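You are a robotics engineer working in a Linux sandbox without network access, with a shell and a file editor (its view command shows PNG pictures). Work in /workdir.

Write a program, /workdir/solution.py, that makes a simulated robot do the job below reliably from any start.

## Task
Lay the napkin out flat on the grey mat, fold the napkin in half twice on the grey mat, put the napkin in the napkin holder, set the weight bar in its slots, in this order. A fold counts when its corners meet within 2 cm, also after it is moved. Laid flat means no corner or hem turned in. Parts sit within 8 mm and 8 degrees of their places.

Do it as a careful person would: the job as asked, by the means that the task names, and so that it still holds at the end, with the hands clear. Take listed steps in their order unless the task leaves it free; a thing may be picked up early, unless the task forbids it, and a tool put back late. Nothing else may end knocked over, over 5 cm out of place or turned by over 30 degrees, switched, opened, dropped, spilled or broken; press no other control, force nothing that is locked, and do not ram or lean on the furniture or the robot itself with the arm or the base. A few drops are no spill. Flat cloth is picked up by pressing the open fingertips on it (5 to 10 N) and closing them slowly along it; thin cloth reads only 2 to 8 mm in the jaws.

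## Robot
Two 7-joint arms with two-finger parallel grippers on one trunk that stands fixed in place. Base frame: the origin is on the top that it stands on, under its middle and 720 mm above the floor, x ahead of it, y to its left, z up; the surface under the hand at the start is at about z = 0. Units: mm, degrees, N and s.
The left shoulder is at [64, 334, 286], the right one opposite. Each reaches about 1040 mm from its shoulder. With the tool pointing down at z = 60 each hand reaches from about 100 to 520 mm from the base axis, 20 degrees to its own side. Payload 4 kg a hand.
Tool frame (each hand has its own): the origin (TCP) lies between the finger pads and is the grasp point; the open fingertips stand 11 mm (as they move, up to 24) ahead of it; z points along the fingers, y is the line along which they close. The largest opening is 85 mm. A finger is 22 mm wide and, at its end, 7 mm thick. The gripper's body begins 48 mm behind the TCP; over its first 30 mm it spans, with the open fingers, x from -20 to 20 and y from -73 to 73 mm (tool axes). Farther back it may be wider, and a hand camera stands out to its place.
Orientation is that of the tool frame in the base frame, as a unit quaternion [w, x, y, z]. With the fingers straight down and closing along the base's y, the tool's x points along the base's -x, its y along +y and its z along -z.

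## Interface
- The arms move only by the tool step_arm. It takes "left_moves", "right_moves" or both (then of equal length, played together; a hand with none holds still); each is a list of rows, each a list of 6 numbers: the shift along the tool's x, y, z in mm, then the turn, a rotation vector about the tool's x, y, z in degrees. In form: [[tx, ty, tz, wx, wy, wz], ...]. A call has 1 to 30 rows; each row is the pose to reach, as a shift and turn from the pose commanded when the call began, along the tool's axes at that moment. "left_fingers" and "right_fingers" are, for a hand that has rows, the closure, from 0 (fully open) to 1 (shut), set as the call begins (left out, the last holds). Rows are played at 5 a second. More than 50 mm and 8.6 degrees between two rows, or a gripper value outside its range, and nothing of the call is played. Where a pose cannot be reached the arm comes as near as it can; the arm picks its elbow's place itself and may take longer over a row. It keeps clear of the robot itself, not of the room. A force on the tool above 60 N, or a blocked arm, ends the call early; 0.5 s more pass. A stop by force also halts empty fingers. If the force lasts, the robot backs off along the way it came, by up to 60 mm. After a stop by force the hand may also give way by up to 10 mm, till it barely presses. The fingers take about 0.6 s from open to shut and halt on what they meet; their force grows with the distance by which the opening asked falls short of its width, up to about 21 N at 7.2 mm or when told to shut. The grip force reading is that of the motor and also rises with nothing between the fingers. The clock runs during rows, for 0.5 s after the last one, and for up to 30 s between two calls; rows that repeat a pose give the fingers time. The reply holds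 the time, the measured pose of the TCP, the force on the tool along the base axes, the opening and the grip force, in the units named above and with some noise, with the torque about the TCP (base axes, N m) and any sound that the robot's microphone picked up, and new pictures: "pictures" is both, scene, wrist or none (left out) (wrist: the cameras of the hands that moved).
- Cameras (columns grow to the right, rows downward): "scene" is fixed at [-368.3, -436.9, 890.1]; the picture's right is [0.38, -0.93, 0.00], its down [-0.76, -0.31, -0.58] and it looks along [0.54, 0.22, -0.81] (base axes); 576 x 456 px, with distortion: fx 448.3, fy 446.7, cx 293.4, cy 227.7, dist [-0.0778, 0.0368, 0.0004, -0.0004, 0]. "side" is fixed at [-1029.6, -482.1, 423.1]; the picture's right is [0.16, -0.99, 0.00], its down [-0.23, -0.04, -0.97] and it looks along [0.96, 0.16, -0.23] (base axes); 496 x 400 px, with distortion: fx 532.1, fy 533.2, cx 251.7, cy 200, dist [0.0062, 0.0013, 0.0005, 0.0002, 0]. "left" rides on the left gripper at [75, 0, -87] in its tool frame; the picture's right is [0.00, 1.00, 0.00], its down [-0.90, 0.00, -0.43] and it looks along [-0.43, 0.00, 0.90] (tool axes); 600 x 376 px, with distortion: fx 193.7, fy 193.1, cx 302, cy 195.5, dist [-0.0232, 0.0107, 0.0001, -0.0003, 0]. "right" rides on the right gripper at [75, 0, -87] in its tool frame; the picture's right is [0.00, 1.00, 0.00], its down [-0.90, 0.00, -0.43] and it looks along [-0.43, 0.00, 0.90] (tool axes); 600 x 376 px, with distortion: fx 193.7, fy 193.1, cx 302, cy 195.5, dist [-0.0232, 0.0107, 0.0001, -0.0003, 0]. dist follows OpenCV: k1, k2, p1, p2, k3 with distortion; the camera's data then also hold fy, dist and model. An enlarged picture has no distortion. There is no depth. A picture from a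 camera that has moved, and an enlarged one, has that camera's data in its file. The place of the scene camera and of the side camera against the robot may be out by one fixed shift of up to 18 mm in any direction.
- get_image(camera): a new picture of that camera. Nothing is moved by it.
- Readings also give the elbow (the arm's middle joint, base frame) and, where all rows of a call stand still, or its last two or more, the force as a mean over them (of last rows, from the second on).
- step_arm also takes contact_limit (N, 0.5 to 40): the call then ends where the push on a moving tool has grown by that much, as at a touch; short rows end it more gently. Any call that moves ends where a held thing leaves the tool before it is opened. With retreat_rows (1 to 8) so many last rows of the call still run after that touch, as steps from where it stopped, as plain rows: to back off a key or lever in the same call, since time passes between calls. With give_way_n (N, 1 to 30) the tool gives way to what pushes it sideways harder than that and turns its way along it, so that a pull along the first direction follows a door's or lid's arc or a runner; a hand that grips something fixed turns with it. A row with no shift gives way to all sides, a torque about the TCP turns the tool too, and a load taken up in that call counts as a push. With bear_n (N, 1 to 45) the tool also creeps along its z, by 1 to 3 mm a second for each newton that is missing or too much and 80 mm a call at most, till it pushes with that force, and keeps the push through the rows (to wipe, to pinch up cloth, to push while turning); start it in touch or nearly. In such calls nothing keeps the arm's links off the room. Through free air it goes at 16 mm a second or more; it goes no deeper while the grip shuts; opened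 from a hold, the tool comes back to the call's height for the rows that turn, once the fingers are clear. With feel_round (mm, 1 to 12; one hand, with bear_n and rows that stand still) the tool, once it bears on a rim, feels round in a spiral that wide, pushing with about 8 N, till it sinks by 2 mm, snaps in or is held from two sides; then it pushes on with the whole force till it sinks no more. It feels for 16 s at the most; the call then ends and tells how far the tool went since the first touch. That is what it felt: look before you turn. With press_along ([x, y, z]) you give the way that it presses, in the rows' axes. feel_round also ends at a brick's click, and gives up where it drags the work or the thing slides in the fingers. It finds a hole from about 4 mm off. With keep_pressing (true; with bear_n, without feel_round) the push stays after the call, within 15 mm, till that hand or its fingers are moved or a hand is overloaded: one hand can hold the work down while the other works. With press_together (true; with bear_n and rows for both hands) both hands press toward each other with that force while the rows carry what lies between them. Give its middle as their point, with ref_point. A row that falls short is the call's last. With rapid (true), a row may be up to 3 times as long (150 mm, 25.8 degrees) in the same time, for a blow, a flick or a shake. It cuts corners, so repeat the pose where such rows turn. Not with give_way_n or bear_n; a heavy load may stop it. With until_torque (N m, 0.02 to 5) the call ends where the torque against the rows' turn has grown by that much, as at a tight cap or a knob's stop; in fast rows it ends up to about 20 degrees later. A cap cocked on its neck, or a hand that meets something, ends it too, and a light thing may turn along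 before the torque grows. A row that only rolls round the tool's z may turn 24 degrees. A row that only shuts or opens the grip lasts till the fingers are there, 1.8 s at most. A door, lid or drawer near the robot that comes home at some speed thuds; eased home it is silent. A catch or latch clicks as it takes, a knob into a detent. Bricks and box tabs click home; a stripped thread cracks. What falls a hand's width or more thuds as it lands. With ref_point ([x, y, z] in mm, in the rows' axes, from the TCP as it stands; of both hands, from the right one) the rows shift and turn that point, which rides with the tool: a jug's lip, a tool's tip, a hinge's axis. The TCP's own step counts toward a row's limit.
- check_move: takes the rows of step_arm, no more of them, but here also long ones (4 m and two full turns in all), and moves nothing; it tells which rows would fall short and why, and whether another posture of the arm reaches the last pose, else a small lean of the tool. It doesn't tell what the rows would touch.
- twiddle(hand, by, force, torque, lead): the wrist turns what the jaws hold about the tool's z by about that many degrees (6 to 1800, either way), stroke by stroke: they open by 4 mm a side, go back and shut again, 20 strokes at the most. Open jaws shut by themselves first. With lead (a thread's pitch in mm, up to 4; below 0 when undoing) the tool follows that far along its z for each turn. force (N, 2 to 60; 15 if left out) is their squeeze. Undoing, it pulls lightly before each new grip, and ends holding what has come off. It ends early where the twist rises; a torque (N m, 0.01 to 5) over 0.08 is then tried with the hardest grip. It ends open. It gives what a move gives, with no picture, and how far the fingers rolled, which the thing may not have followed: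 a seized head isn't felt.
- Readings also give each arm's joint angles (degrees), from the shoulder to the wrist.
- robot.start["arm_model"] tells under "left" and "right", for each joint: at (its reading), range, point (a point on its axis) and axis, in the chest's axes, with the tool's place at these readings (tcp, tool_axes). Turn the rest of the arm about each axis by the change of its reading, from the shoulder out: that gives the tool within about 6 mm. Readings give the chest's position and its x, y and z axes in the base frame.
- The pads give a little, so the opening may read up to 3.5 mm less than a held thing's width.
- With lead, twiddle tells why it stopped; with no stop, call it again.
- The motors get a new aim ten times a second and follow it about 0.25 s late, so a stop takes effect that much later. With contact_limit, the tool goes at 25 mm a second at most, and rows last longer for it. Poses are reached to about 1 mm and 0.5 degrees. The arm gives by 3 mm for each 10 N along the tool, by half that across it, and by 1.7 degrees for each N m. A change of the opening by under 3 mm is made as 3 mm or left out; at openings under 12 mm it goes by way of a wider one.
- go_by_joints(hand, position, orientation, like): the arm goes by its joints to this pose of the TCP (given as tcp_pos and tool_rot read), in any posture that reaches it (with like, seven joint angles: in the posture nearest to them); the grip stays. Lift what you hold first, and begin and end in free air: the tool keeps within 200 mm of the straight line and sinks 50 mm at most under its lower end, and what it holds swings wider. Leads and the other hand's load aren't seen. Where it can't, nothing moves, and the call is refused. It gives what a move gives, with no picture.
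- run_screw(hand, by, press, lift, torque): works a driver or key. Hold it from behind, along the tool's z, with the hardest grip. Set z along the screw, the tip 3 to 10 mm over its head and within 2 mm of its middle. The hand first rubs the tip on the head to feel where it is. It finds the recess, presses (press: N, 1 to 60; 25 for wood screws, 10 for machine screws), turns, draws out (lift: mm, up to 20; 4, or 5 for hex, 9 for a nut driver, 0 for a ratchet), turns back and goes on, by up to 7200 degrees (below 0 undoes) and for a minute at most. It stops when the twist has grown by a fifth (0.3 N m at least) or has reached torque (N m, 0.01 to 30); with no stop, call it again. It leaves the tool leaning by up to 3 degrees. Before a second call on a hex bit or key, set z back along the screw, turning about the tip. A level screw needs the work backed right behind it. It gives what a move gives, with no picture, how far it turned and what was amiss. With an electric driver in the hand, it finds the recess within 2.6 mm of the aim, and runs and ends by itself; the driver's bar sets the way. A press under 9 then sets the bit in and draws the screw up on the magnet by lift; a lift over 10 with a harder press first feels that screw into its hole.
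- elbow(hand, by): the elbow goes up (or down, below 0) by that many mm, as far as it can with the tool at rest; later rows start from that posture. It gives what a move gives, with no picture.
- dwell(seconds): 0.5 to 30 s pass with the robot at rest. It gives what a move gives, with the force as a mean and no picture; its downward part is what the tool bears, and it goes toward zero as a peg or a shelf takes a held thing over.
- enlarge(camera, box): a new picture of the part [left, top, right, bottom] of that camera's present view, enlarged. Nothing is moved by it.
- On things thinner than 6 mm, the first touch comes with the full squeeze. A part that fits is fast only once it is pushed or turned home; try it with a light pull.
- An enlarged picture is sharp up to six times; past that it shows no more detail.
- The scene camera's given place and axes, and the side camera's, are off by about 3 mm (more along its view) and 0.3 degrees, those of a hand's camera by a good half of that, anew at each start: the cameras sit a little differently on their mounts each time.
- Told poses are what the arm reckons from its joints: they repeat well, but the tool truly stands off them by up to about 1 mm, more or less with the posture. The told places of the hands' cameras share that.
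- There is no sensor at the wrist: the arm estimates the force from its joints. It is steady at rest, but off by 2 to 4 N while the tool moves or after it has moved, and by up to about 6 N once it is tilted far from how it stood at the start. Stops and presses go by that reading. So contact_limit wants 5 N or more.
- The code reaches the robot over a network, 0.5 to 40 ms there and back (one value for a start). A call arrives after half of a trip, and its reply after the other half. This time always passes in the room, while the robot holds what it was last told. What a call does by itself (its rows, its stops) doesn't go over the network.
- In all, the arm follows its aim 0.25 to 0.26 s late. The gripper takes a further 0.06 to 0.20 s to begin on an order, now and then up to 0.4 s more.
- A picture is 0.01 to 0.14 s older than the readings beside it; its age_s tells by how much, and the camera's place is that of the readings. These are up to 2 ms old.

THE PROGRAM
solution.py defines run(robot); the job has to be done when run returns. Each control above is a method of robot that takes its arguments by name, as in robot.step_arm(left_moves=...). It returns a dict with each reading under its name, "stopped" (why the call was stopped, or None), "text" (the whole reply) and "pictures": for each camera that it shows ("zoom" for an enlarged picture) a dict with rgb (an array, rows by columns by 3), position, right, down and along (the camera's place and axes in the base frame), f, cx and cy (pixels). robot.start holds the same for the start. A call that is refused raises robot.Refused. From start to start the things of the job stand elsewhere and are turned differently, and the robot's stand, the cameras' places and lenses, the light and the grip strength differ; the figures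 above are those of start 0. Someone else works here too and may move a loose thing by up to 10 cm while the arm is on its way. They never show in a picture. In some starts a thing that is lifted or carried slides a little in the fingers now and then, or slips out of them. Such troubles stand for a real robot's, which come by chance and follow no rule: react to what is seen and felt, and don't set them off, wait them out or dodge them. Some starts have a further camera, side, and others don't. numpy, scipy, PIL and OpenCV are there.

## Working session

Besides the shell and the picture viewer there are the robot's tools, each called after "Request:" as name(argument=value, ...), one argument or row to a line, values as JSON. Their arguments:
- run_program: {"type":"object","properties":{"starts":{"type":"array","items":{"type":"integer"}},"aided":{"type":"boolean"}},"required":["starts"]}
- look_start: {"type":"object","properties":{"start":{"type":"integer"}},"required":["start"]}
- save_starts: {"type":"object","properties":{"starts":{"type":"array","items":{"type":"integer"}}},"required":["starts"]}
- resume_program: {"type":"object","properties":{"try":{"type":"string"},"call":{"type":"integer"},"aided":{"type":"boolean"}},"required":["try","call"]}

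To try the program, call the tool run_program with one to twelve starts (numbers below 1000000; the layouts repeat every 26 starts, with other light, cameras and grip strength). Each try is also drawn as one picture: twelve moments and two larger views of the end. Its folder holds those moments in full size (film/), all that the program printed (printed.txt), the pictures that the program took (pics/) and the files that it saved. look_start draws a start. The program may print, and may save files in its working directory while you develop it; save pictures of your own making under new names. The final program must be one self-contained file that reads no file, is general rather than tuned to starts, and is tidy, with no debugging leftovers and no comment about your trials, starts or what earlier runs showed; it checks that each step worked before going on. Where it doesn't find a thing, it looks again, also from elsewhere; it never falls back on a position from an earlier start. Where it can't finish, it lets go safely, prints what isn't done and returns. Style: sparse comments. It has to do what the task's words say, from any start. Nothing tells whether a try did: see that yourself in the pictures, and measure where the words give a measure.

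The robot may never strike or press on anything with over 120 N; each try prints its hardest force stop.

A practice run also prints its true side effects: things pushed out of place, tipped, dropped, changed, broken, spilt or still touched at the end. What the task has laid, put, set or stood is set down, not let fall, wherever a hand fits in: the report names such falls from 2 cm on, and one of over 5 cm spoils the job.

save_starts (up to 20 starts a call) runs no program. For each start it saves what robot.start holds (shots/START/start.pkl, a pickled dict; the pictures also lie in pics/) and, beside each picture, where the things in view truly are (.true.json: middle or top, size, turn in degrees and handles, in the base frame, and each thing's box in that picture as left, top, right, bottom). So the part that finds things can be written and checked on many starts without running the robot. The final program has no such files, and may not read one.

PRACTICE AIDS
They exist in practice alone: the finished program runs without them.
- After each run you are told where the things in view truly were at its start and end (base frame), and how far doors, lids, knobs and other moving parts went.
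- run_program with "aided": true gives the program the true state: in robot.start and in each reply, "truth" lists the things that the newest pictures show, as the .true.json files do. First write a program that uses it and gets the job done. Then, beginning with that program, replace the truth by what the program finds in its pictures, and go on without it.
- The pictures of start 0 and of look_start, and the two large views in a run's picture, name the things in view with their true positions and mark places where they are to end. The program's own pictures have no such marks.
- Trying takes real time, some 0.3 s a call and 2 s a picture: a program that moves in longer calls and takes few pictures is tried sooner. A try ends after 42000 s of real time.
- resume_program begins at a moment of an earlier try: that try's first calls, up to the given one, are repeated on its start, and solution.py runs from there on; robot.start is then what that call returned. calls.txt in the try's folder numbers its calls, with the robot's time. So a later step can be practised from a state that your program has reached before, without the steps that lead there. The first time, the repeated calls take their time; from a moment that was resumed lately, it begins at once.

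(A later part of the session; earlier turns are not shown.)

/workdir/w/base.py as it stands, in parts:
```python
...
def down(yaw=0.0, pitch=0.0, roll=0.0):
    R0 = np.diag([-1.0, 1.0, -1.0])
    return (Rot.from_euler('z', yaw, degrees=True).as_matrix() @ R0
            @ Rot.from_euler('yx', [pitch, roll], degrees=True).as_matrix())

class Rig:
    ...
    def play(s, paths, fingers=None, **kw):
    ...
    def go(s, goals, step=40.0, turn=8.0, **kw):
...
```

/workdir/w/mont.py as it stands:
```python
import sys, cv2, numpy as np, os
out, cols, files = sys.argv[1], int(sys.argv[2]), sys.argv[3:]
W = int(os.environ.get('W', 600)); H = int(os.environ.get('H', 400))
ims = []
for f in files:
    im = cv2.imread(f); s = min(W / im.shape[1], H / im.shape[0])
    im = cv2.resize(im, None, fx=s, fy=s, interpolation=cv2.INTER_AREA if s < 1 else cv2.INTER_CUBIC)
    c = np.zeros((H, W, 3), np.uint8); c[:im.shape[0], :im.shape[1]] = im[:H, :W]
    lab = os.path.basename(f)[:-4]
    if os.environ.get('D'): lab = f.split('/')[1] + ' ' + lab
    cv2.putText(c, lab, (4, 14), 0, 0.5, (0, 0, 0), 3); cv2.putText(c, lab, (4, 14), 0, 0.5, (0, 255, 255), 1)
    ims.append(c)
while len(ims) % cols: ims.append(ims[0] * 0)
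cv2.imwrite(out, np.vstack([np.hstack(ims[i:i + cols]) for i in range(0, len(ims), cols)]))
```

View /workdir/w/a.png

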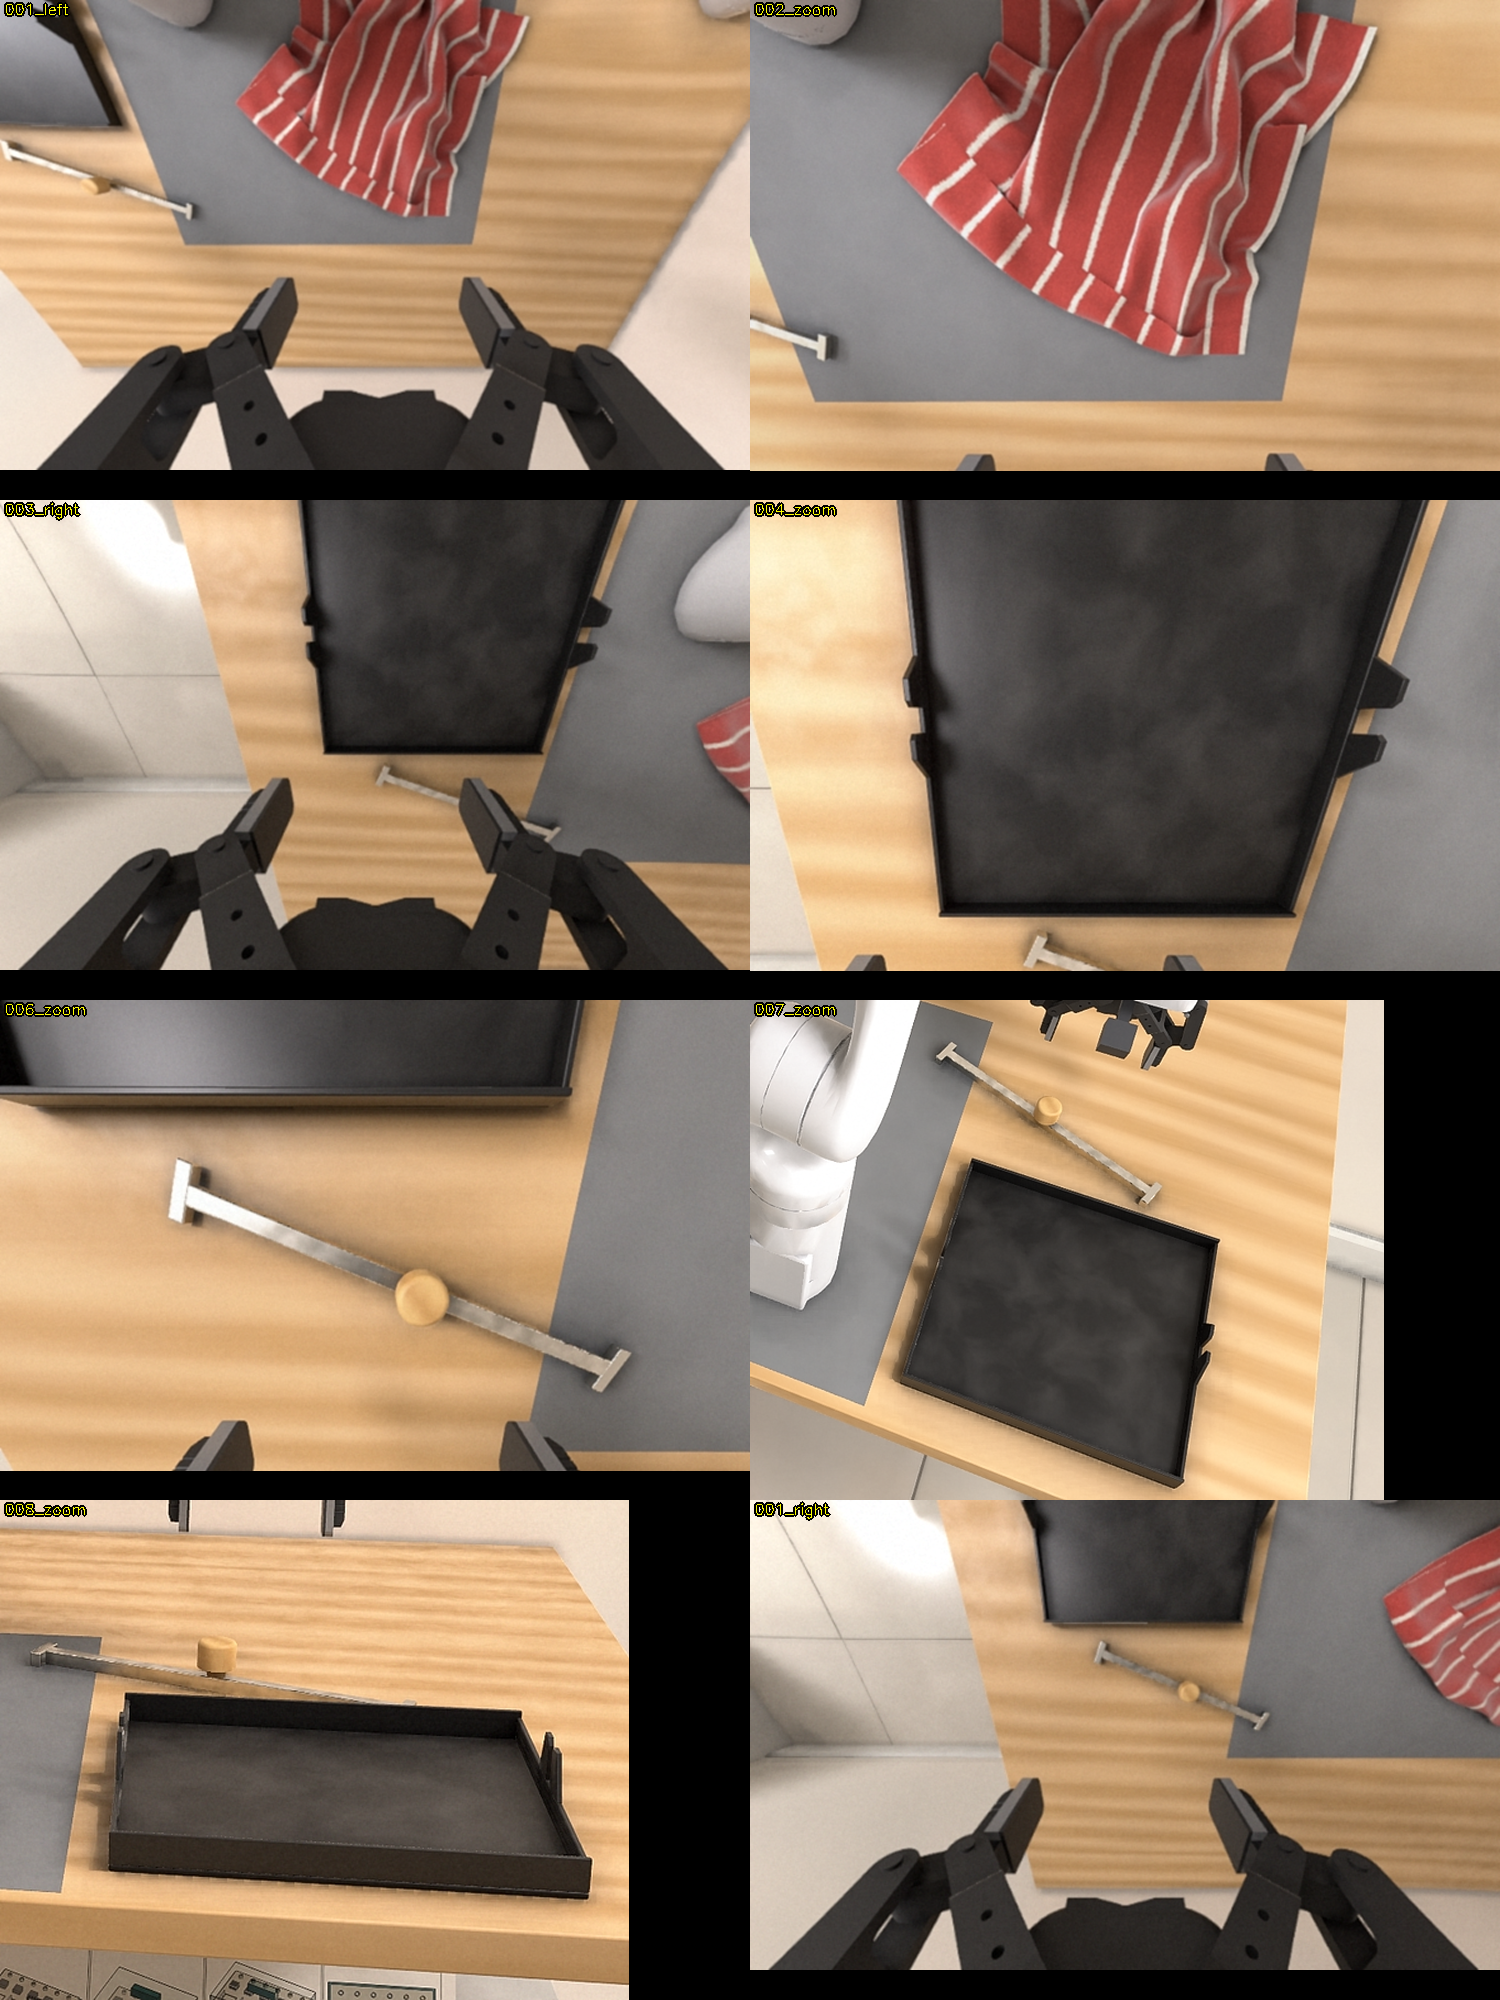

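```bash
cd /workdir; cat > w/cam.py <<'EOF'
import numpy as np, cv2
def cam_axes(c):
    return np.array([c['right'], c['down'], c['along']], float)
def project(c, P):
    q = (np.asarray(P, float) - c['position']) @ cam_axes(c).T
    z = np.maximum(q[..., 2], 1e-3)
    x, y = q[..., 0] / z, q[..., 1] / z
    if c.get('dist') is not None:
        k1, k2, p1, p2, k3 = c['dist']
        r2 = np.minimum(x * x + y * y, 6.0)
        k = 1 + r2 * (k1 + r2 * (k2 + r2 * k3))
        x, y = x * k + 2 * p1 * x * y + p2 * (r2 + 2 * x * x), y * k + p1 * (r2 + 2 * y * y) + 2 * p2 * x * y
    return np.stack([c['cx'] + c['f'] * x, c['cy'] + c.get('fy', c['f']) * y], -1)
def rays(c, uv):
    uv = np.asarray(uv, float).reshape(-1, 1, 2)
    K = np.array([[c['f'], 0, c['cx']], [0, c.get('fy', c['f']), c['cy']], [0, 0, 1]])
    d = np.array(c['dist'], float) if c.get('dist') is not None else np.zeros(5)
    n = cv2.undistortPoints(uv, K, d).reshape(-1, 2)
    return np.c_[n, np.ones(len(n))] @ cam_axes(c)
def on_plane(c, uv, z=0.0):
    d = rays(c, uv); p = np.asarray(c['position'], float)
    return p + d * ((z - p[2]) / d[:, 2:3])
def ortho(c, x0, x1, y0, y1, z=0.0, s=1.0):
    # row: x from x1 down to x0, col: y from y1 down to y0
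    X, Y = np.meshgrid(np.arange(x1, x0, -s), np.arange(y1, y0, -s), indexing='ij')
    uv = project(c, np.stack([X, Y, X * 0 + z], -1)).astype(np.float32)
    return cv2.remap(c['rgb'], uv[..., 0], uv[..., 1], cv2.INTER_LINEAR)
def grid(im, x1, y1, s=1.0, d=100):
    im = im.copy()
    for x in range(-1000, 1000, d):
        r = int((x1 - x) / s); cv2.line(im, (0, r), (im.shape[1], r), (0, 255, 255), 1); cv2.putText(im, str(x), (2, r - 2), 0, 0.4, (0, 0, 255), 1)
        c = int((y1 - x) / s); cv2.line(im, (c, 0), (c, im.shape[0]), (0, 255, 255), 1); cv2.putText(im, str(x), (c + 2, 12), 0, 0.4, (0, 0, 255), 1)
    return im
EOF
python3 -c "
import sys; sys.path.insert(0,'w')
from cam import *; import pickle
ims=[]
for i in (0,5):
    s=pickle.load(open(f'shots/{i}/start.pkl','rb'))
    ims.append(grid(ortho(s['pictures']['scene'],-150,850,-900,600,0,1.5),850,600,1.5))
cv2.imwrite('w/a.png',np.vstack(ims)[:,:,::-1])
for i in range(26):
    s=pickle.load(open(f'shots/{i}/start.pkl','rb'))
    print(i, s['left_joint angles'], s['right_joint angles'], s['left_tool_rot'], s['right_tool_rot'], s['pictures']['left']['f'], s['pictures']['left']['rgb'].shape, np.round(s['pictures']['left']['position']-s['left_tcp_pos']))
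"
```

```text
0 [42.7, 49.6, 4.2, 42.7, -3.2, 87.8, 140.1] [-2.5, 17.5, 37.1, 88.2, -10.6, 78.0, -139.7] [0.0, 0.0, 1.0, 0.0] [0.0, 0.002, 1.0, 0.0] 193.7 (376, 600, 3) [-76.   0.  87.]
1 [45.4, 20.6, -1.5, 74.3, 0.5, 85.1, 132.9] [-54.6, 5.3, 19.7, 96.1, -1.8, 78.9, -105.4] [0.001, -0.002, 1.0, -0.001] [0.0, 0.0, 1.0, 0.0] 193.7 (376, 600, 3) [-75.   0.  87.]
2 [33.7, 46.8, -15.3, 38.2, 11.2, 95.9, 136.8] [-44.2, 27.2, 44.6, 80.0, -19.0, 80.3, -91.2] [0.0, 0.0, 1.0, 0.0] [0.0, 0.0, 1.0, 0.0] 193.7 (376, 600, 3) [-75.   0.  87.]
3 [29.0, 42.0, -15.8, 45.4, 10.5, 93.6, 139.8] [-12.0, 28.3, 29.1, 81.5, -13.9, 73.7, -137.8] [0.0, 0.0, 1.0, 0.0] [0.0, -0.001, 1.0, 0.0] 193.7 (376, 600, 3) [-75.   0.  87.]
4 [52.0, 24.3, 3.7, 70.9, -1.6, 84.9, 131.6] [-52.3, 5.7, 22.4, 98.1, -2.2, 76.6, -104.9] [0.0, 0.0, 1.0, 0.0] [0.0, 0.0, 1.0, 0.0] 193.7 (376, 600, 3) [-76.   0.  87.]
5 [52.6, 27.5, 0.3, 66.7, -0.2, 85.7, 127.6] [-21.8, 25.6, 20.6, 84.6, -9.2, 71.4, -136.5] [0.0, -0.001, 1.0, -0.001] [0.001, 0.0, 1.0, -0.001] 193.7 (376, 600, 3) [-74.   0.  86.]
6 [45.6, 23.0, -1.1, 87.3, 0.4, 69.8, 133.2] [-19.9, 18.4, 26.0, 79.6, -8.0, 83.8, -134.4] [-0.001, -0.001, 1.0, 0.0] [0.0, 0.0, 1.0, 0.0] 193.7 (376, 600, 3) [-76.   0.  87.]
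7 [41.4, 49.0, 4.0, 31.6, -3.1, 99.4, 140.7] [23.6, 13.7, 57.6, 90.3, -11.6, 82.3, -145.2] [0.0, 0.0, 1.0, 0.0] [0.001, 0.0, 1.0, 0.0] 193.7 (376, 600, 3) [-75.  -0.  87.]
8 [32.5, 42.5, -8.6, 43.7, 5.8, 94.1, 141.5] [-28.4, 24.1, 14.2, 85.4, -6.1, 71.2, -136.6] [0.0, 0.0, 1.0, 0.0] [0.0, 0.0, 1.0, 0.0] 193.7 (376, 600, 3) [-75.  -0.  87.]
9 [43.4, 25.5, -7.1, 84.9, 3.3, 69.8, 129.0] [-3.7, 5.8, 30.8, 94.7, -3.0, 80.2, -145.0] [0.0, 0.0, 1.0, 0.0] [0.001, -0.001, 1.0, -0.001] 193.7 (376, 600, 3) [-75.   0.  87.]
10 [36.3, 42.1, 2.3, 41.0, -1.5, 96.9, 145.2] [-60.9, 5.8, 12.5, 97.9, -1.3, 76.5, -106.3] [0.0, 0.0, 1.0, 0.0] [0.0, 0.0, 1.0, 0.0] 193.7 (376, 600, 3) [-75.   0.  87.]
11 [37.5, 26.7, -18.3, 80.8, 8.4, 73.8, 123.8] [-2.3, 23.3, 41.1, 78.9, -15.2, 83.3, -137.3] [0.0, 0.0, 1.0, 0.0] [0.0, 0.0, 1.0, 0.0] 193.7 (376, 600, 3) [-74.  -0.  87.]
12 [31.7, 41.3, -8.0, 42.3, 5.3, 96.7, 142.9] [5.6, 18.9, 41.4, 98.7, -13.4, 67.4, -140.5] [0.0, 0.0, 1.0, 0.0] [0.0, 0.0, 1.0, 0.0] 193.7 (376, 600, 3) [-75.  -0.  87.]
13 [50.8, 38.2, 9.0, 62.0, -5.5, 80.2, 137.2] [-0.9, 11.7, 37.0, 95.3, -7.2, 75.4, -140.8] [0.0, 0.0, 1.0, 0.001] [0.0, 0.0, 1.0, 0.0] 193.7 (376, 600, 3) [-75.  -1.  87.]
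14 [31.8, 43.4, -11.9, 47.4, 8.1, 89.7, 139.5] [-35.4, 27.3, 9.6, 83.3, -4.7, 69.7, -134.4] [0.001, 0.0, 1.0, -0.001] [0.0, 0.0, 1.0, 0.0] 193.7 (376, 600, 3) [-75.   0.  87.]
15 [39.2, 44.9, 3.6, 43.1, -2.5, 92.2, 143.2] [-21.6, 28.0, 25.5, 77.2, -11.9, 77.4, -133.0] [-0.001, 0.0, 1.0, 0.001] [0.0, 0.0, 1.0, 0.0] 193.7 (376, 600, 3) [-75.  -1.  87.]
16 [49.0, 38.1, 5.2, 61.6, -3.2, 80.3, 135.6] [-25.7, 13.7, 17.0, 88.2, -4.0, 78.7, -136.9] [0.001, -0.001, 1.0, -0.001] [0.0, 0.0, 1.0, 0.0] 193.7 (376, 600, 3) [-75.   0.  87.]
17 [29.1, 42.1, -15.6, 45.9, 10.4, 93.0, 139.7] [14.0, 12.1, 47.1, 99.2, -9.3, 72.7, -144.7] [0.0, 0.0, 1.0, 0.0] [0.0, 0.0, 1.0, 0.0] 193.7 (376, 600, 3) [-75.  -0.  87.]
18 [32.5, 42.4, -8.5, 42.4, 5.8, 95.4, 141.8] [-13.6, 13.7, 26.8, 84.8, -6.2, 83.0, -139.5] [0.001, 0.001, 1.0, 0.0] [0.0, 0.0, 1.0, 0.0] 193.7 (376, 600, 3) [-75.   0.  87.]
19 [54.5, 25.3, 6.3, 68.5, -2.7, 86.2, 131.5] [-0.4, 14.0, 36.0, 88.0, -8.3, 80.6, -143.0] [0.001, 0.0, 1.0, -0.001] [0.0, 0.0, 1.0, 0.0] 193.7 (376, 600, 3) [-76.  -0.  87.]
20 [35.0, 48.5, -15.6, 37.4, 11.7, 95.1, 135.5] [25.2, 15.3, 57.3, 88.4, -12.9, 83.2, -147.3] [0.0, 0.0, 1.0, 0.0] [0.001, -0.001, 1.0, 0.0] 193.7 (376, 600, 3) [-75.  -0.  87.]
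21 [47.2, 26.1, -3.2, 82.1, 1.6, 71.9, 129.5] [-29.4, 23.1, 14.3, 83.8, -5.8, 73.8, -135.9] [0.0, 0.0, 1.0, 0.001] [0.0, 0.001, 1.0, 0.0] 193.7 (376, 600, 3) [-75.  -0.  87.]
22 [44.0, 25.3, -6.8, 82.4, 3.1, 72.5, 128.8] [-18.0, 25.6, 24.0, 80.7, -10.4, 75.8, -137.5] [0.0, 0.0, 1.0, 0.0] [0.0, 0.0, 1.0, 0.0] 193.7 (376, 600, 3) [-74.   0.  87.]
23 [52.1, 26.0, 1.8, 69.1, -0.8, 84.9, 129.6] [-11.4, 28.3, 29.8, 80.6, -14.1, 74.8, -138.1] [0.0, 0.0, 1.0, 0.0] [0.0, 0.0, 1.0, 0.0] 193.7 (376, 600, 3) [-75.  -0.  87.]
24 [53.0, 23.8, 8.4, 85.3, -3.7, 71.1, 135.9] [-32.0, 5.8, 44.8, 95.4, -4.1, 80.4, -102.7] [0.0, 0.0, 1.0, -0.001] [0.0, 0.001, 1.0, 0.0] 193.7 (376, 600, 3) [-74.   0.  87.]
25 [34.5, 47.7, -15.5, 35.9, 11.5, 97.3, 136.4] [9.8, 16.4, 38.5, 99.8, -11.0, 67.6, -148.1] [0.0, 0.0, 1.0, 0.0] [0.0, 0.0, 1.0, 0.0] 193.7 (376, 600, 3) [-76.   0.  87.]
```

View /workdir/w/a.png

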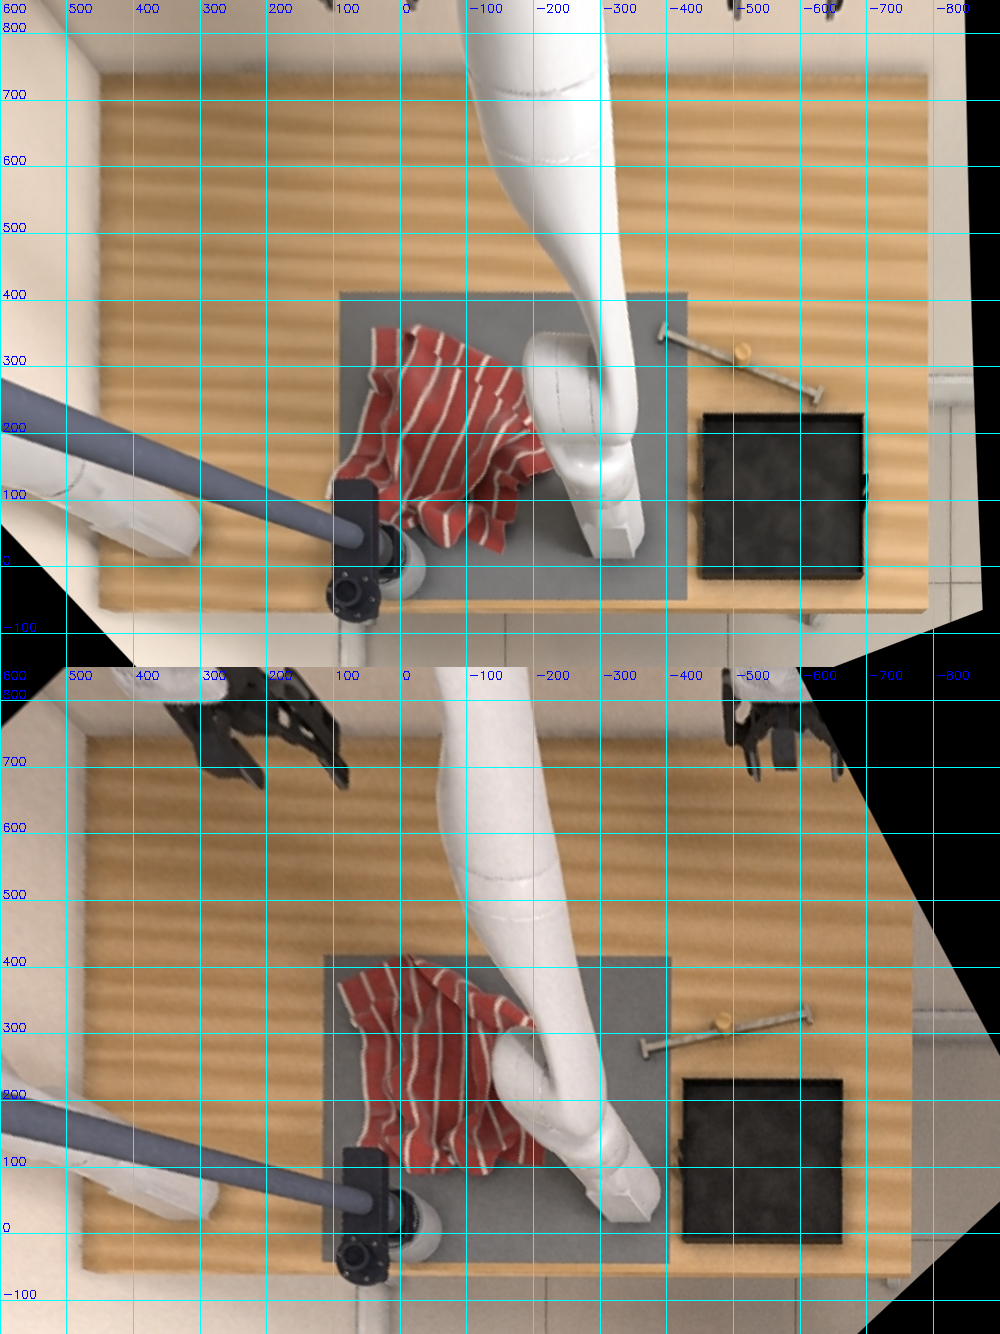

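```bash
cd /workdir; cat > w/exp1.py <<'EOF'

def rows_to(g,h,poses):
    p0,R0=g.cmd[h]
    return [[*map(float, R0.T @ (p - p0)), *map(float, Rot.from_matrix(R0.T @ R).as_rotvec(degrees=True))] for p, R in poses]
def lean(yaw, az, tilt):
    "fingers lean by tilt toward the azimuth az"
    a=np.radians(az)
    return Rot.from_rotvec(np.array([np.sin(a),-np.cos(a),0])*tilt,degrees=True).as_matrix()@down(yaw)
def brief(r,tag=''):
    print(tag,r['time'],r['stopped'],*[(h[0],r[h+'_tcp_pos'],r[h+'_wrist_force'],r[h+'_grip_width'],r[h+'_finger_force']) for h in('left','right')])
    for t in r.get('truth') or []:
        if t['name']=='napkin': print('   own',t['own_corners'],t['lies_open'],t['top_z'],t['centre'])
def run(robot):
    import time
    g = Rig(robot)
    t=time.time()
    g.go({'left': ([380, 100, 150], down(0,0)), 'right': ([380,-260,150], down())})
    for h,p,az,tilts in [('right',(60,-270,25),180,(30,45,60)),('right',(110,-280,25),180,(30,45,60)),('right',(140,-280,25),180,(20,30,45)),('right',(60,-250,25),225,(30,45,60)),('right',(60,-200,25),250,(20,30,45)),('right',(60,-200,25),180,(20,30,45)),('right',(200,-280,25),180,(10,20,30)),('right',(300,-280,25),180,(0,)),
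        ('left',(50,110,25),180,(0,15,30)),('left',(20,90,25),180,(0,15,30)),('left',(60,-230,25),180,(0,15,30)),('left',(60,-260,25),250,(0,15,30)),('left',(20,-120,25),180,(0,15,30))]:
        for tl in tilts:
            R=lean(0,az,tl)
            r=robot.check_move(**{h+'_moves':rows_to(g,h,[(np.array(p)+[80,0,80],R),(np.array(p,float),R)])})
            print(h,p,az,tl,'->',r['text'][:400])
    print(time.time()-t)
EOF
cat w/base.py w/exp1.py > solution.py
```

```text
(no output)
```

Request:
run_program(
  starts=[15],
  aided=true,
)

```text
start 15: the program ran to its end; ended at 3 s after 38 calls; force stops 0; side effects: none; picture: runs/004_start15/film.png
truly, at the start (base frame, mm): napkin middle [253.0, -35.0, 11.0], its own corners [[91.0, 86.0, 1.0], [154.0, -182.0, 1.0], [311.0, -185.0, 3.0], [283.0, 127.0, 2.0]], 54% lying open; grey mat top [182.0, -180.0, 0.0], turned -90.0 degrees; napkin holder top [100.0, -580.0, 4.0], turned -90.0 degrees; weight bar middle [294.0, -616.0, 17.0], turned -77.0 degrees
truly, at the end (base frame, mm): napkin middle [253.0, -35.0, 11.0], its own corners [[91.0, 86.0, 1.0], [154.0, -182.0, 1.0], [311.0, -185.0, 3.0], [283.0, 127.0, 2.0]], 54% lying open; grey mat top [182.0, -180.0, 0.0], turned -90.0 degrees; napkin holder top [100.0, -580.0, 4.0], turned -90.0 degrees; weight bar middle [294.0, -616.0, 17.0], turned -77.0 degrees; plate rack leaflet middle [404.0, 120.0, -172.0], turned -90.0 degrees; fittings case leaflet middle [404.0, -480.0, -172.0], turned -90.0 degrees; napkin holder middle [100.0, -580.0, 21.0], turned -90.0 degrees
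tool turned by [-15.0, 0.0, 3.0] degrees about the base axes)
right (200, -280, 25) 180 20 -> every row is in reach
right (200, -280, 25) 180 30 -> every row is in reach
right (300, -280, 25) 180 0 -> every row is in reach
left (50, 110, 25) 180 0 -> left hand would fall short: row 2 (row 2: joint 4 at its end (1 is at the shoulder); short by 29.0 mm and 0.0 degrees; no clear posture reaches the last pose from here; it does with the tool turned by [0.0, 15.0, 0.0] degrees about the base axes)
left (50, 110, 25) 180 15 -> every row is in reach
left (50, 110, 25) 180 30 -> every row is in reach
left (20, 90, 25) 180 0 -> left hand would fall short: row 2 (row 2: the arm would meet the robot's body; short by 40.0 mm and 0.0 degrees; no clear posture reaches the last pose from here)
left (20, 90, 25) 180 15 -> left hand would fall short: row 2 (row 2: the arm would meet the robot's body; short by 41.0 mm and 0.0 degrees; no clear posture reaches the last pose from here)
left (20, 90, 25) 180 30 -> left hand would fall short: row 2 (row 2: the arm would meet the robot's body; short by 39.0 mm and 0.0 degrees; no clear posture reaches the last pose from here)
left (60, -230, 25) 180 0 -> left hand would fall short: row 1, 2 (row 1: the arm would meet the other arm; short by 4.0 mm and 0.0 degrees; no clear posture reaches the last pose from here)
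left (60, -230, 25) 180 15 -> left hand would fall short: row 2 (row 2: the arm would meet the robot's body; short by 74.0 mm and 0.0 degrees; no clear posture reaches the last pose from here)
left (60, -230, 25) 180 30 -> left hand would fall short: row 2 (row 2: the arm would meet the robot's body; short by 59.0 mm and 0.0 degrees; no clear posture reaches the last pose from here)
left (60, -260, 25) 250 0 -> left hand would fall short: row 1, 2 (row 1: the arm would meet the other arm; short by 38.0 mm and 0.0 degrees; no clear posture reaches the last pose from here)
left (60, -260, 25) 250 15 -> left hand would fall short: row 2 (row 2: the arm would meet the robot's body; short by 93.0 mm and 0.0 degrees; no clear posture reaches the last pose from here)
left (60, -260, 25) 250 30 -> left hand would fall short: row 2 (row 2: the arm would meet the robot's body; short by 90.0 mm and 0.0 degrees; no clear posture reaches the last pose from here)
left (20, -120, 25) 180 0 -> every row is in reach
left (20, -120, 25) 180 15 -> every row is in reach
left (20, -120, 25) 180 30 -> every row is in reach
6.388146162033081
```

```bash
cd /workdir; cat $(ls -d runs/* | tail -1)/printed.txt
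```

```text
right (60, -270, 25) 180 30 -> right hand would fall short: row 2 (row 2: joint 4 at its end (1 is at the shoulder); short by 102.0 mm and 0.0 degrees; no clear posture reaches the last pose from here)
right (60, -270, 25) 180 45 -> right hand would fall short: row 2 (row 2: the arm would meet the robot's body; short by 103.0 mm and 0.0 degrees; no clear posture reaches the last pose from here)
right (60, -270, 25) 180 60 -> right hand would fall short: row 2 (row 2: the arm would meet the robot's body; short by 103.0 mm and 0.0 degrees; no clear posture reaches the last pose from here)
right (110, -280, 25) 180 30 -> right hand would fall short: row 2 (row 2: joint 4, 7 at its end (1 is at the shoulder); short by 45.0 mm and 0.0 degrees; no clear posture reaches the last pose from here)
right (110, -280, 25) 180 45 -> right hand would fall short: row 2 (row 2: the arm would meet the robot's body; short by 34.0 mm and 0.0 degrees; no clear posture reaches the last pose from here)
right (110, -280, 25) 180 60 -> right hand would fall short: row 2 (row 2: the arm would meet the robot's body; short by 34.0 mm and 0.0 degrees; no clear posture reaches the last pose from here)
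right (140, -280, 25) 180 20 -> right hand would fall short: row 2 (row 2: joint 4, 7 at its end (1 is at the shoulder); short by 59.0 mm and 0.0 degrees; no clear posture reaches the last pose from here; it does with the tool turned by [-10.0, 11.0, 4.0] degrees about the base axes)
right (140, -280, 25) 180 30 -> every row is in reach
right (140, -280, 25) 180 45 -> every row is in reach
right (60, -250, 25) 225 30 -> right hand would fall short: row 2 (row 2: the arm would meet the robot's body; short by 83.0 mm and 0.0 degrees; no clear posture reaches the last pose from here)
right (60, -250, 25) 225 45 -> right hand would fall short: row 2 (row 2: the arm would meet the robot's body; short by 74.0 mm and 0.0 degrees; no clear posture reaches the last pose from here)
right (60, -250, 25) 225 60 -> right hand would fall short: row 2 (row 2: the arm would meet the robot's body; short by 59.0 mm and 0.0 degrees; no clear posture reaches the last pose from here; it does with the tool turned by [-23.0, 7.0, 18.0] degrees about the base axes)
right (60, -200, 25) 250 20 -> right hand would fall short: row 1, 2 (row 1: the arm would meet the robot's body; short by 32.0 mm and 3.0 degrees; another posture of the arm reaches the last pose)
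right (60, -200, 25) 250 30 -> right hand would fall short: row 1, 2 (row 1: the arm would meet the robot's body; short by 51.0 mm and 6.0 degrees; another posture of the arm reaches the last pose)
right (60, -200, 25) 250 45 -> right hand would fall short: row 1, 2 (row 1: the arm would meet the robot's body; short by 54.0 mm and 10.0 degrees; another posture of the arm reaches the last pose)
right (60, -200, 25) 180 20 -> right hand would fall short: row 2 (row 2: joint 4 at its end (1 is at the shoulder); short by 112.0 mm and 0.0 degrees; no clear posture reaches the last pose from here; it does with the tool turned by [-14.0, 0.0, 5.0] degrees about the base axes)
right (60, -200, 25) 180 30 -> right hand would fall short: row 2 (row 2: joint 4, 7 at its end (1 is at the shoulder); short by 66.0 mm and 0.0 degrees; no clear posture reaches the last pose from here; it does with the tool turned by [-13.0, 0.0, 7.0] degrees about the base axes)
right (60, -200, 25) 180 45 -> every row is in reach
right (200, -280, 25) 180 10 -> right hand would fall short: row 2 (row 2: joint 4, 7 at its end (1 is at the shoulder); short by 47.0 mm and 0.0 degrees; no clear posture reaches the last pose from here; it does with the tool turned by [-15.0, 0.0, 3.0] degrees about the base axes)
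right (200, -280, 25) 180 20 -> every row is in reach
right (200, -280, 25) 180 30 -> every row is in reach
right (300, -280, 25) 180 0 -> every row is in reach
left (50, 110, 25) 180 0 -> left hand would fall short: row 2 (row 2: joint 4 at its end (1 is at the shoulder); short by 29.0 mm and 0.0 degrees; no clear posture reaches the last pose from here; it does with the tool turned by [0.0, 15.0, 0.0] degrees about the base axes)
left (50, 110, 25) 180 15 -> every row is in reach
left (50, 110, 25) 180 30 -> every row is in reach
left (20, 90, 25) 180 0 -> left hand would fall short: row 2 (row 2: the arm would meet the robot's body; short by 40.0 mm and 0.0 degrees; no clear posture reaches the last pose from here)
left (20, 90, 25) 180 15 -> left hand would fall short: row 2 (row 2: the arm would meet the robot's body; short by 41.0 mm and 0.0 degrees; no clear posture reaches the last pose from here)
left (20, 90, 25) 180 30 -> left hand would fall short: row 2 (row 2: the arm would meet the robot's body; short by 39.0 mm and 0.0 degrees; no clear posture reaches the last pose from here)
left (60, -230, 25) 180 0 -> left hand would fall short: row 1, 2 (row 1: the arm would meet the other arm; short by 4.0 mm and 0.0 degrees; no clear posture reaches the last pose from here)
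left (60, -230, 25) 180 15 -> left hand would fall short: row 2 (row 2: the arm would meet the robot's body; short by 74.0 mm and 0.0 degrees; no clear posture reaches the last pose from here)
left (60, -230, 25) 180 30 -> left hand would fall short: row 2 (row 2: the arm would meet the robot's body; short by 59.0 mm and 0.0 degrees; no clear posture reaches the last pose from here)
left (60, -260, 25) 250 0 -> left hand would fall short: row 1, 2 (row 1: the arm would meet the other arm; short by 38.0 mm and 0.0 degrees; no clear posture reaches the last pose from here)
left (60, -260, 25) 250 15 -> left hand would fall short: row 2 (row 2: the arm would meet the robot's body; short by 93.0 mm and 0.0 degrees; no clear posture reaches the last pose from here)
left (60, -260, 25) 250 30 -> left hand would fall short: row 2 (row 2: the arm would meet the robot's body; short by 90.0 mm and 0.0 degrees; no clear posture reaches the last pose from here)
left (20, -120, 25) 180 0 -> every row is in reach
left (20, -120, 25) 180 15 -> every row is in reach
left (20, -120, 25) 180 30 -> every row is in reach
6.388146162033081
```

```bash
cd /workdir; cat > w/xlib.py <<'EOF'

import time
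def lean(yaw, az, tilt):
    a=np.radians(az)
    return Rot.from_rotvec(np.array([np.sin(a),-np.cos(a),0])*tilt,degrees=True).as_matrix()@down(yaw)
T0=time.time()
def brief(r,tag=''):
    print(tag,r['time'],'real %.0f'%(time.time()-T0),r['stopped'] or '',*[(h[0],r[h+'_tcp_pos'],r[h+'_wrist_force'][2],r[h+'_grip_width'],r[h+'_finger_force']) for h in('left','right')])
    t=nap(r)
    if t: print('   own',np.array(t['own_corners']).astype(int).tolist(),t['lies_open'],t['top_z'],t['centre'])
def nap(r):
    for t in r.get('truth') or []:
        if t['name']=='napkin': return t
def hold(g,hands,n=1,**kw):
    return g.play({h:[g.cmd[h]]*n for h in hands},**kw)
def clo(w): return 1-w/85.
def snap(g,name,cam,P=None,half=None):
    if P is None: c=g.r.get_image(camera=cam); im=c['pictures'][cam]['rgb']
    else:
        c=g.r.start['pictures'][cam]
        u,v=project(c,np.array(P,float)); d=np.linalg.norm(np.array(P)-c['position']); s=half*c['f']/d
        H,W=c['rgb'].shape[:2]
        c=g.r.enlarge(camera=cam,box=[int(max(0,u-s)),int(max(0,v-s*.75)),int(min(W,u+s)),int(min(H,v+s*.75))]); im=c['pictures']['zoom']['rgb']
    snap.n+=1
    cv2.imwrite('s%02d_%s.png'%(snap.n,name),im[:,:,::-1]); return c
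snap.n=0
def pinch(g,goals,w=40,force=7,steps=4):
    hs=list(goals)
    g.go({h:(np.array([p[0],p[1],70.]),R) for h,(p,R) in goals.items()},fingers={h:clo(w) for h in hs})
    r=g.go({h:(np.array([p[0],p[1],30.]),R) for h,(p,R) in goals.items()},step=15); brief(r,'above')
    r=hold(g,hs,6,bear_n=force); brief(r,'bear')
    for k in range(1,steps+1):
        r=hold(g,hs,2,bear_n=force,fingers={h:clo(w*(1-k/steps)) for h in hs}); brief(r,'close')
    return r
EOF
cat > w/exp2.py <<'EOF'
def run(robot):
    g = Rig(robot)
    pinch(g,{'left':((280,115),down()),'right':((325,-170),down())})
    snap(g,'l','left'); snap(g,'r','right')
    r=g.go({'left':((290,115,60),None),'right':((335,-170,60),None)},step=15); brief(r,'lift')
    snap(g,'l','left'); snap(g,'r','right')
    r=g.go({'left':((560,120,60),None),'right':((560,-210,60),None)},step=25,pictures='both'); brief(r,'drag')
    snap(g,'side','side',(350,-50,50),300)
    r=g.go({'left':((570,120,35),None),'right':((570,-210,35),None)},step=25); brief(r,'down')
    hold(g,['left','right'],3,fingers={'left':0.3,'right':0.3})
    r=g.go({'left':((570,120,150),None),'right':((570,-210,150),None)})
    r=g.go({'left':((400,-50,330),None),'right':((400,-500,250),None)},pictures='both'); brief(r,'look')
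    snap(g,'l','left')
EOF
cat w/base.py w/cam.py w/xlib.py w/exp2.py > solution.py
```

```text
(no output)
```

Request:
run_program(
  starts=[15],
  aided=true,
)

```text
start 15: the program ran to its end; ended at 27 s after 19 calls; force stops 0; side effects: none; picture: runs/005_start15/film.png
truly, at the start (base frame, mm): napkin middle [253.0, -35.0, 11.0], its own corners [[91.0, 86.0, 1.0], [154.0, -182.0, 1.0], [311.0, -185.0, 3.0], [283.0, 127.0, 2.0]], 54% lying open; grey mat top [182.0, -180.0, 0.0], turned -90.0 degrees; napkin holder top [100.0, -580.0, 4.0], turned -90.0 degrees; weight bar middle [294.0, -616.0, 17.0], turned -77.0 degrees
truly, at the end (base frame, mm): napkin middle [484.0, -13.0, 4.0], its own corners [[356.0, 205.0, 1.0], [281.0, -158.0, 1.0], [567.0, -212.0, 15.0], [604.0, 123.0, 3.0]], 77% lying open; grey mat top [182.0, -180.0, 0.0], turned -90.0 degrees; napkin holder top [100.0, -580.0, 4.0], turned -90.0 degrees; weight bar middle [294.0, -616.0, 17.0], turned -77.0 degrees; napkin holder middle [100.0, -580.0, 21.0], turned -90.0 degrees
above 4.6 real 4  ('l', [280.1, 115.0, 29.8], -0.3, 40.3, 0.4) ('r', [324.8, -170.5, 29.3], 2.0, 39.5, 0.0)
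   own [[66, 82, 1], [154, -182, 1], [310, -185, 2], [288, 136, 5]] 0.57 46.0 [253.0, -31.0, 9.0]
bear 6.3 real 10  ('l', [280.6, 114.4, 23.5], 7.5, 41.2, 1.0) ('r', [325.4, -170.4, 24.2], 3.1, 40.0, 0.3)
   own [[65, 82, 1], [154, -182, 1], [310, -186, 1], [289, 134, 0]] 0.57 46.0 [253.0, -31.0, 9.0]
close 7.6 real 16  ('l', [281.1, 113.4, 25.2], 7.2, 30.0, 1.5) ('r', [325.4, -169.6, 24.7], 8.6, 30.5, 1.6)
   own [[64, 86, 1], [154, -182, 1], [310, -183, 3], [290, 127, 1]] 0.58 46.0 [253.0, -31.0, 9.0]
close 8.9 real 22  ('l', [281.0, 113.0, 25.7], 6.9, 20.4, 1.3) ('r', [325.3, -170.3, 25.5], 6.9, 18.8, 1.1)
   own [[63, 104, 1], [154, -182, 1], [310, -176, 5], [290, 122, 1]] 0.59 46.0 [252.0, -30.0, 8.0]
close 10.2 real 29  ('l', [281.0, 112.9, 26.0], 7.8, 8.1, 1.1) ('r', [324.9, -169.5, 25.6], 7.1, 10.9, 2.5)
   own [[65, 117, 1], [154, -182, 1], [312, -173, 7], [291, 117, 1]] 0.59 42.0 [250.0, -28.0, 8.0]
close 16.0 real 59  ('l', [280.9, 113.5, 26.0], 7.0, 2.8, 14.4) ('r', [325.3, -170.7, 25.6], 6.6, 2.5, 4.9)
   own [[76, 137, 1], [154, -181, 1], [313, -171, 7], [291, 114, 1]] 0.59 34.0 [250.0, -24.0, 8.0]
lift 17.1 real 66  ('l', [289.7, 116.4, 57.4], -1.0, 2.8, 14.8) ('r', [334.1, -169.6, 57.4], 1.4, 2.5, 4.7)
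   own [[77, 140, 1], [153, -181, 1], [322, -170, 38], [300, 117, 32]] 0.61 59.0 [253.0, -21.0, 13.0]
drag 19.9 real 80  ('l', [559.4, 118.9, 56.4], -0.6, 2.8, 15.4) ('r', [560.1, -206.9, 56.3], 0.4, 2.8, 5.6)
   own [[342, 202, 1], [278, -159, 1], [548, -208, 37], [575, 130, 35]] 0.73 56.0 [476.0, -11.0, 13.0]
down 20.9 real 84  ('l', [570.2, 118.7, 32.7], 0.8, 2.8, 15.3) ('r', [570.6, -209.3, 35.3], 0.9, 3.1, 6.5)
   own [[352, 205, 1], [281, -158, 1], [558, -210, 16], [587, 129, 11]] 0.74 34.0 [482.0, -12.0, 6.0]
look 26.9 real 94  ('l', [399.5, -49.6, 326.8], -0.5, 59.6, 0.0) ('r', [398.7, -500.7, 250.4], 1.6, 59.6, 0.1)
   own [[356, 205, 1], [281, -158, 1], [567, -212, 15], [604, 123, 3]] 0.77 26.0 [484.0, -13.0, 4.0]
```

```bash
cd /workdir; d=$(ls -d runs/* | tail -1); head -30 $d/printed.txt; python3 w/mont.py w/a.png 2 $d/s??_*.png
```

```text
above 4.6 real 4  ('l', [280.1, 115.0, 29.8], -0.3, 40.3, 0.4) ('r', [324.8, -170.5, 29.3], 2.0, 39.5, 0.0)
   own [[66, 82, 1], [154, -182, 1], [310, -185, 2], [288, 136, 5]] 0.57 46.0 [253.0, -31.0, 9.0]
bear 6.3 real 10  ('l', [280.6, 114.4, 23.5], 7.5, 41.2, 1.0) ('r', [325.4, -170.4, 24.2], 3.1, 40.0, 0.3)
   own [[65, 82, 1], [154, -182, 1], [310, -186, 1], [289, 134, 0]] 0.57 46.0 [253.0, -31.0, 9.0]
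close 7.6 real 16  ('l', [281.1, 113.4, 25.2], 7.2, 30.0, 1.5) ('r', [325.4, -169.6, 24.7], 8.6, 30.5, 1.6)
   own [[64, 86, 1], [154, -182, 1], [310, -183, 3], [290, 127, 1]] 0.58 46.0 [253.0, -31.0, 9.0]
close 8.9 real 22  ('l', [281.0, 113.0, 25.7], 6.9, 20.4, 1.3) ('r', [325.3, -170.3, 25.5], 6.9, 18.8, 1.1)
   own [[63, 104, 1], [154, -182, 1], [310, -176, 5], [290, 122, 1]] 0.59 46.0 [252.0, -30.0, 8.0]
close 10.2 real 29  ('l', [281.0, 112.9, 26.0], 7.8, 8.1, 1.1) ('r', [324.9, -169.5, 25.6], 7.1, 10.9, 2.5)
   own [[65, 117, 1], [154, -182, 1], [312, -173, 7], [291, 117, 1]] 0.59 42.0 [250.0, -28.0, 8.0]
close 16.0 real 59  ('l', [280.9, 113.5, 26.0], 7.0, 2.8, 14.4) ('r', [325.3, -170.7, 25.6], 6.6, 2.5, 4.9)
   own [[76, 137, 1], [154, -181, 1], [313, -171, 7], [291, 114, 1]] 0.59 34.0 [250.0, -24.0, 8.0]
lift 17.1 real 66  ('l', [289.7, 116.4, 57.4], -1.0, 2.8, 14.8) ('r', [334.1, -169.6, 57.4], 1.4, 2.5, 4.7)
   own [[77, 140, 1], [153, -181, 1], [322, -170, 38], [300, 117, 32]] 0.61 59.0 [253.0, -21.0, 13.0]
drag 19.9 real 80  ('l', [559.4, 118.9, 56.4], -0.6, 2.8, 15.4) ('r', [560.1, -206.9, 56.3], 0.4, 2.8, 5.6)
   own [[342, 202, 1], [278, -159, 1], [548, -208, 37], [575, 130, 35]] 0.73 56.0 [476.0, -11.0, 13.0]
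down 20.9 real 84  ('l', [570.2, 118.7, 32.7], 0.8, 2.8, 15.3) ('r', [570.6, -209.3, 35.3], 0.9, 3.1, 6.5)
   own [[352, 205, 1], [281, -158, 1], [558, -210, 16], [587, 129, 11]] 0.74 34.0 [482.0, -12.0, 6.0]
look 26.9 real 94  ('l', [399.5, -49.6, 326.8], -0.5, 59.6, 0.0) ('r', [398.7, -500.7, 250.4], 1.6, 59.6, 0.1)
   own [[356, 205, 1], [281, -158, 1], [567, -212, 15], [604, 123, 3]] 0.77 26.0 [484.0, -13.0, 4.0]
```

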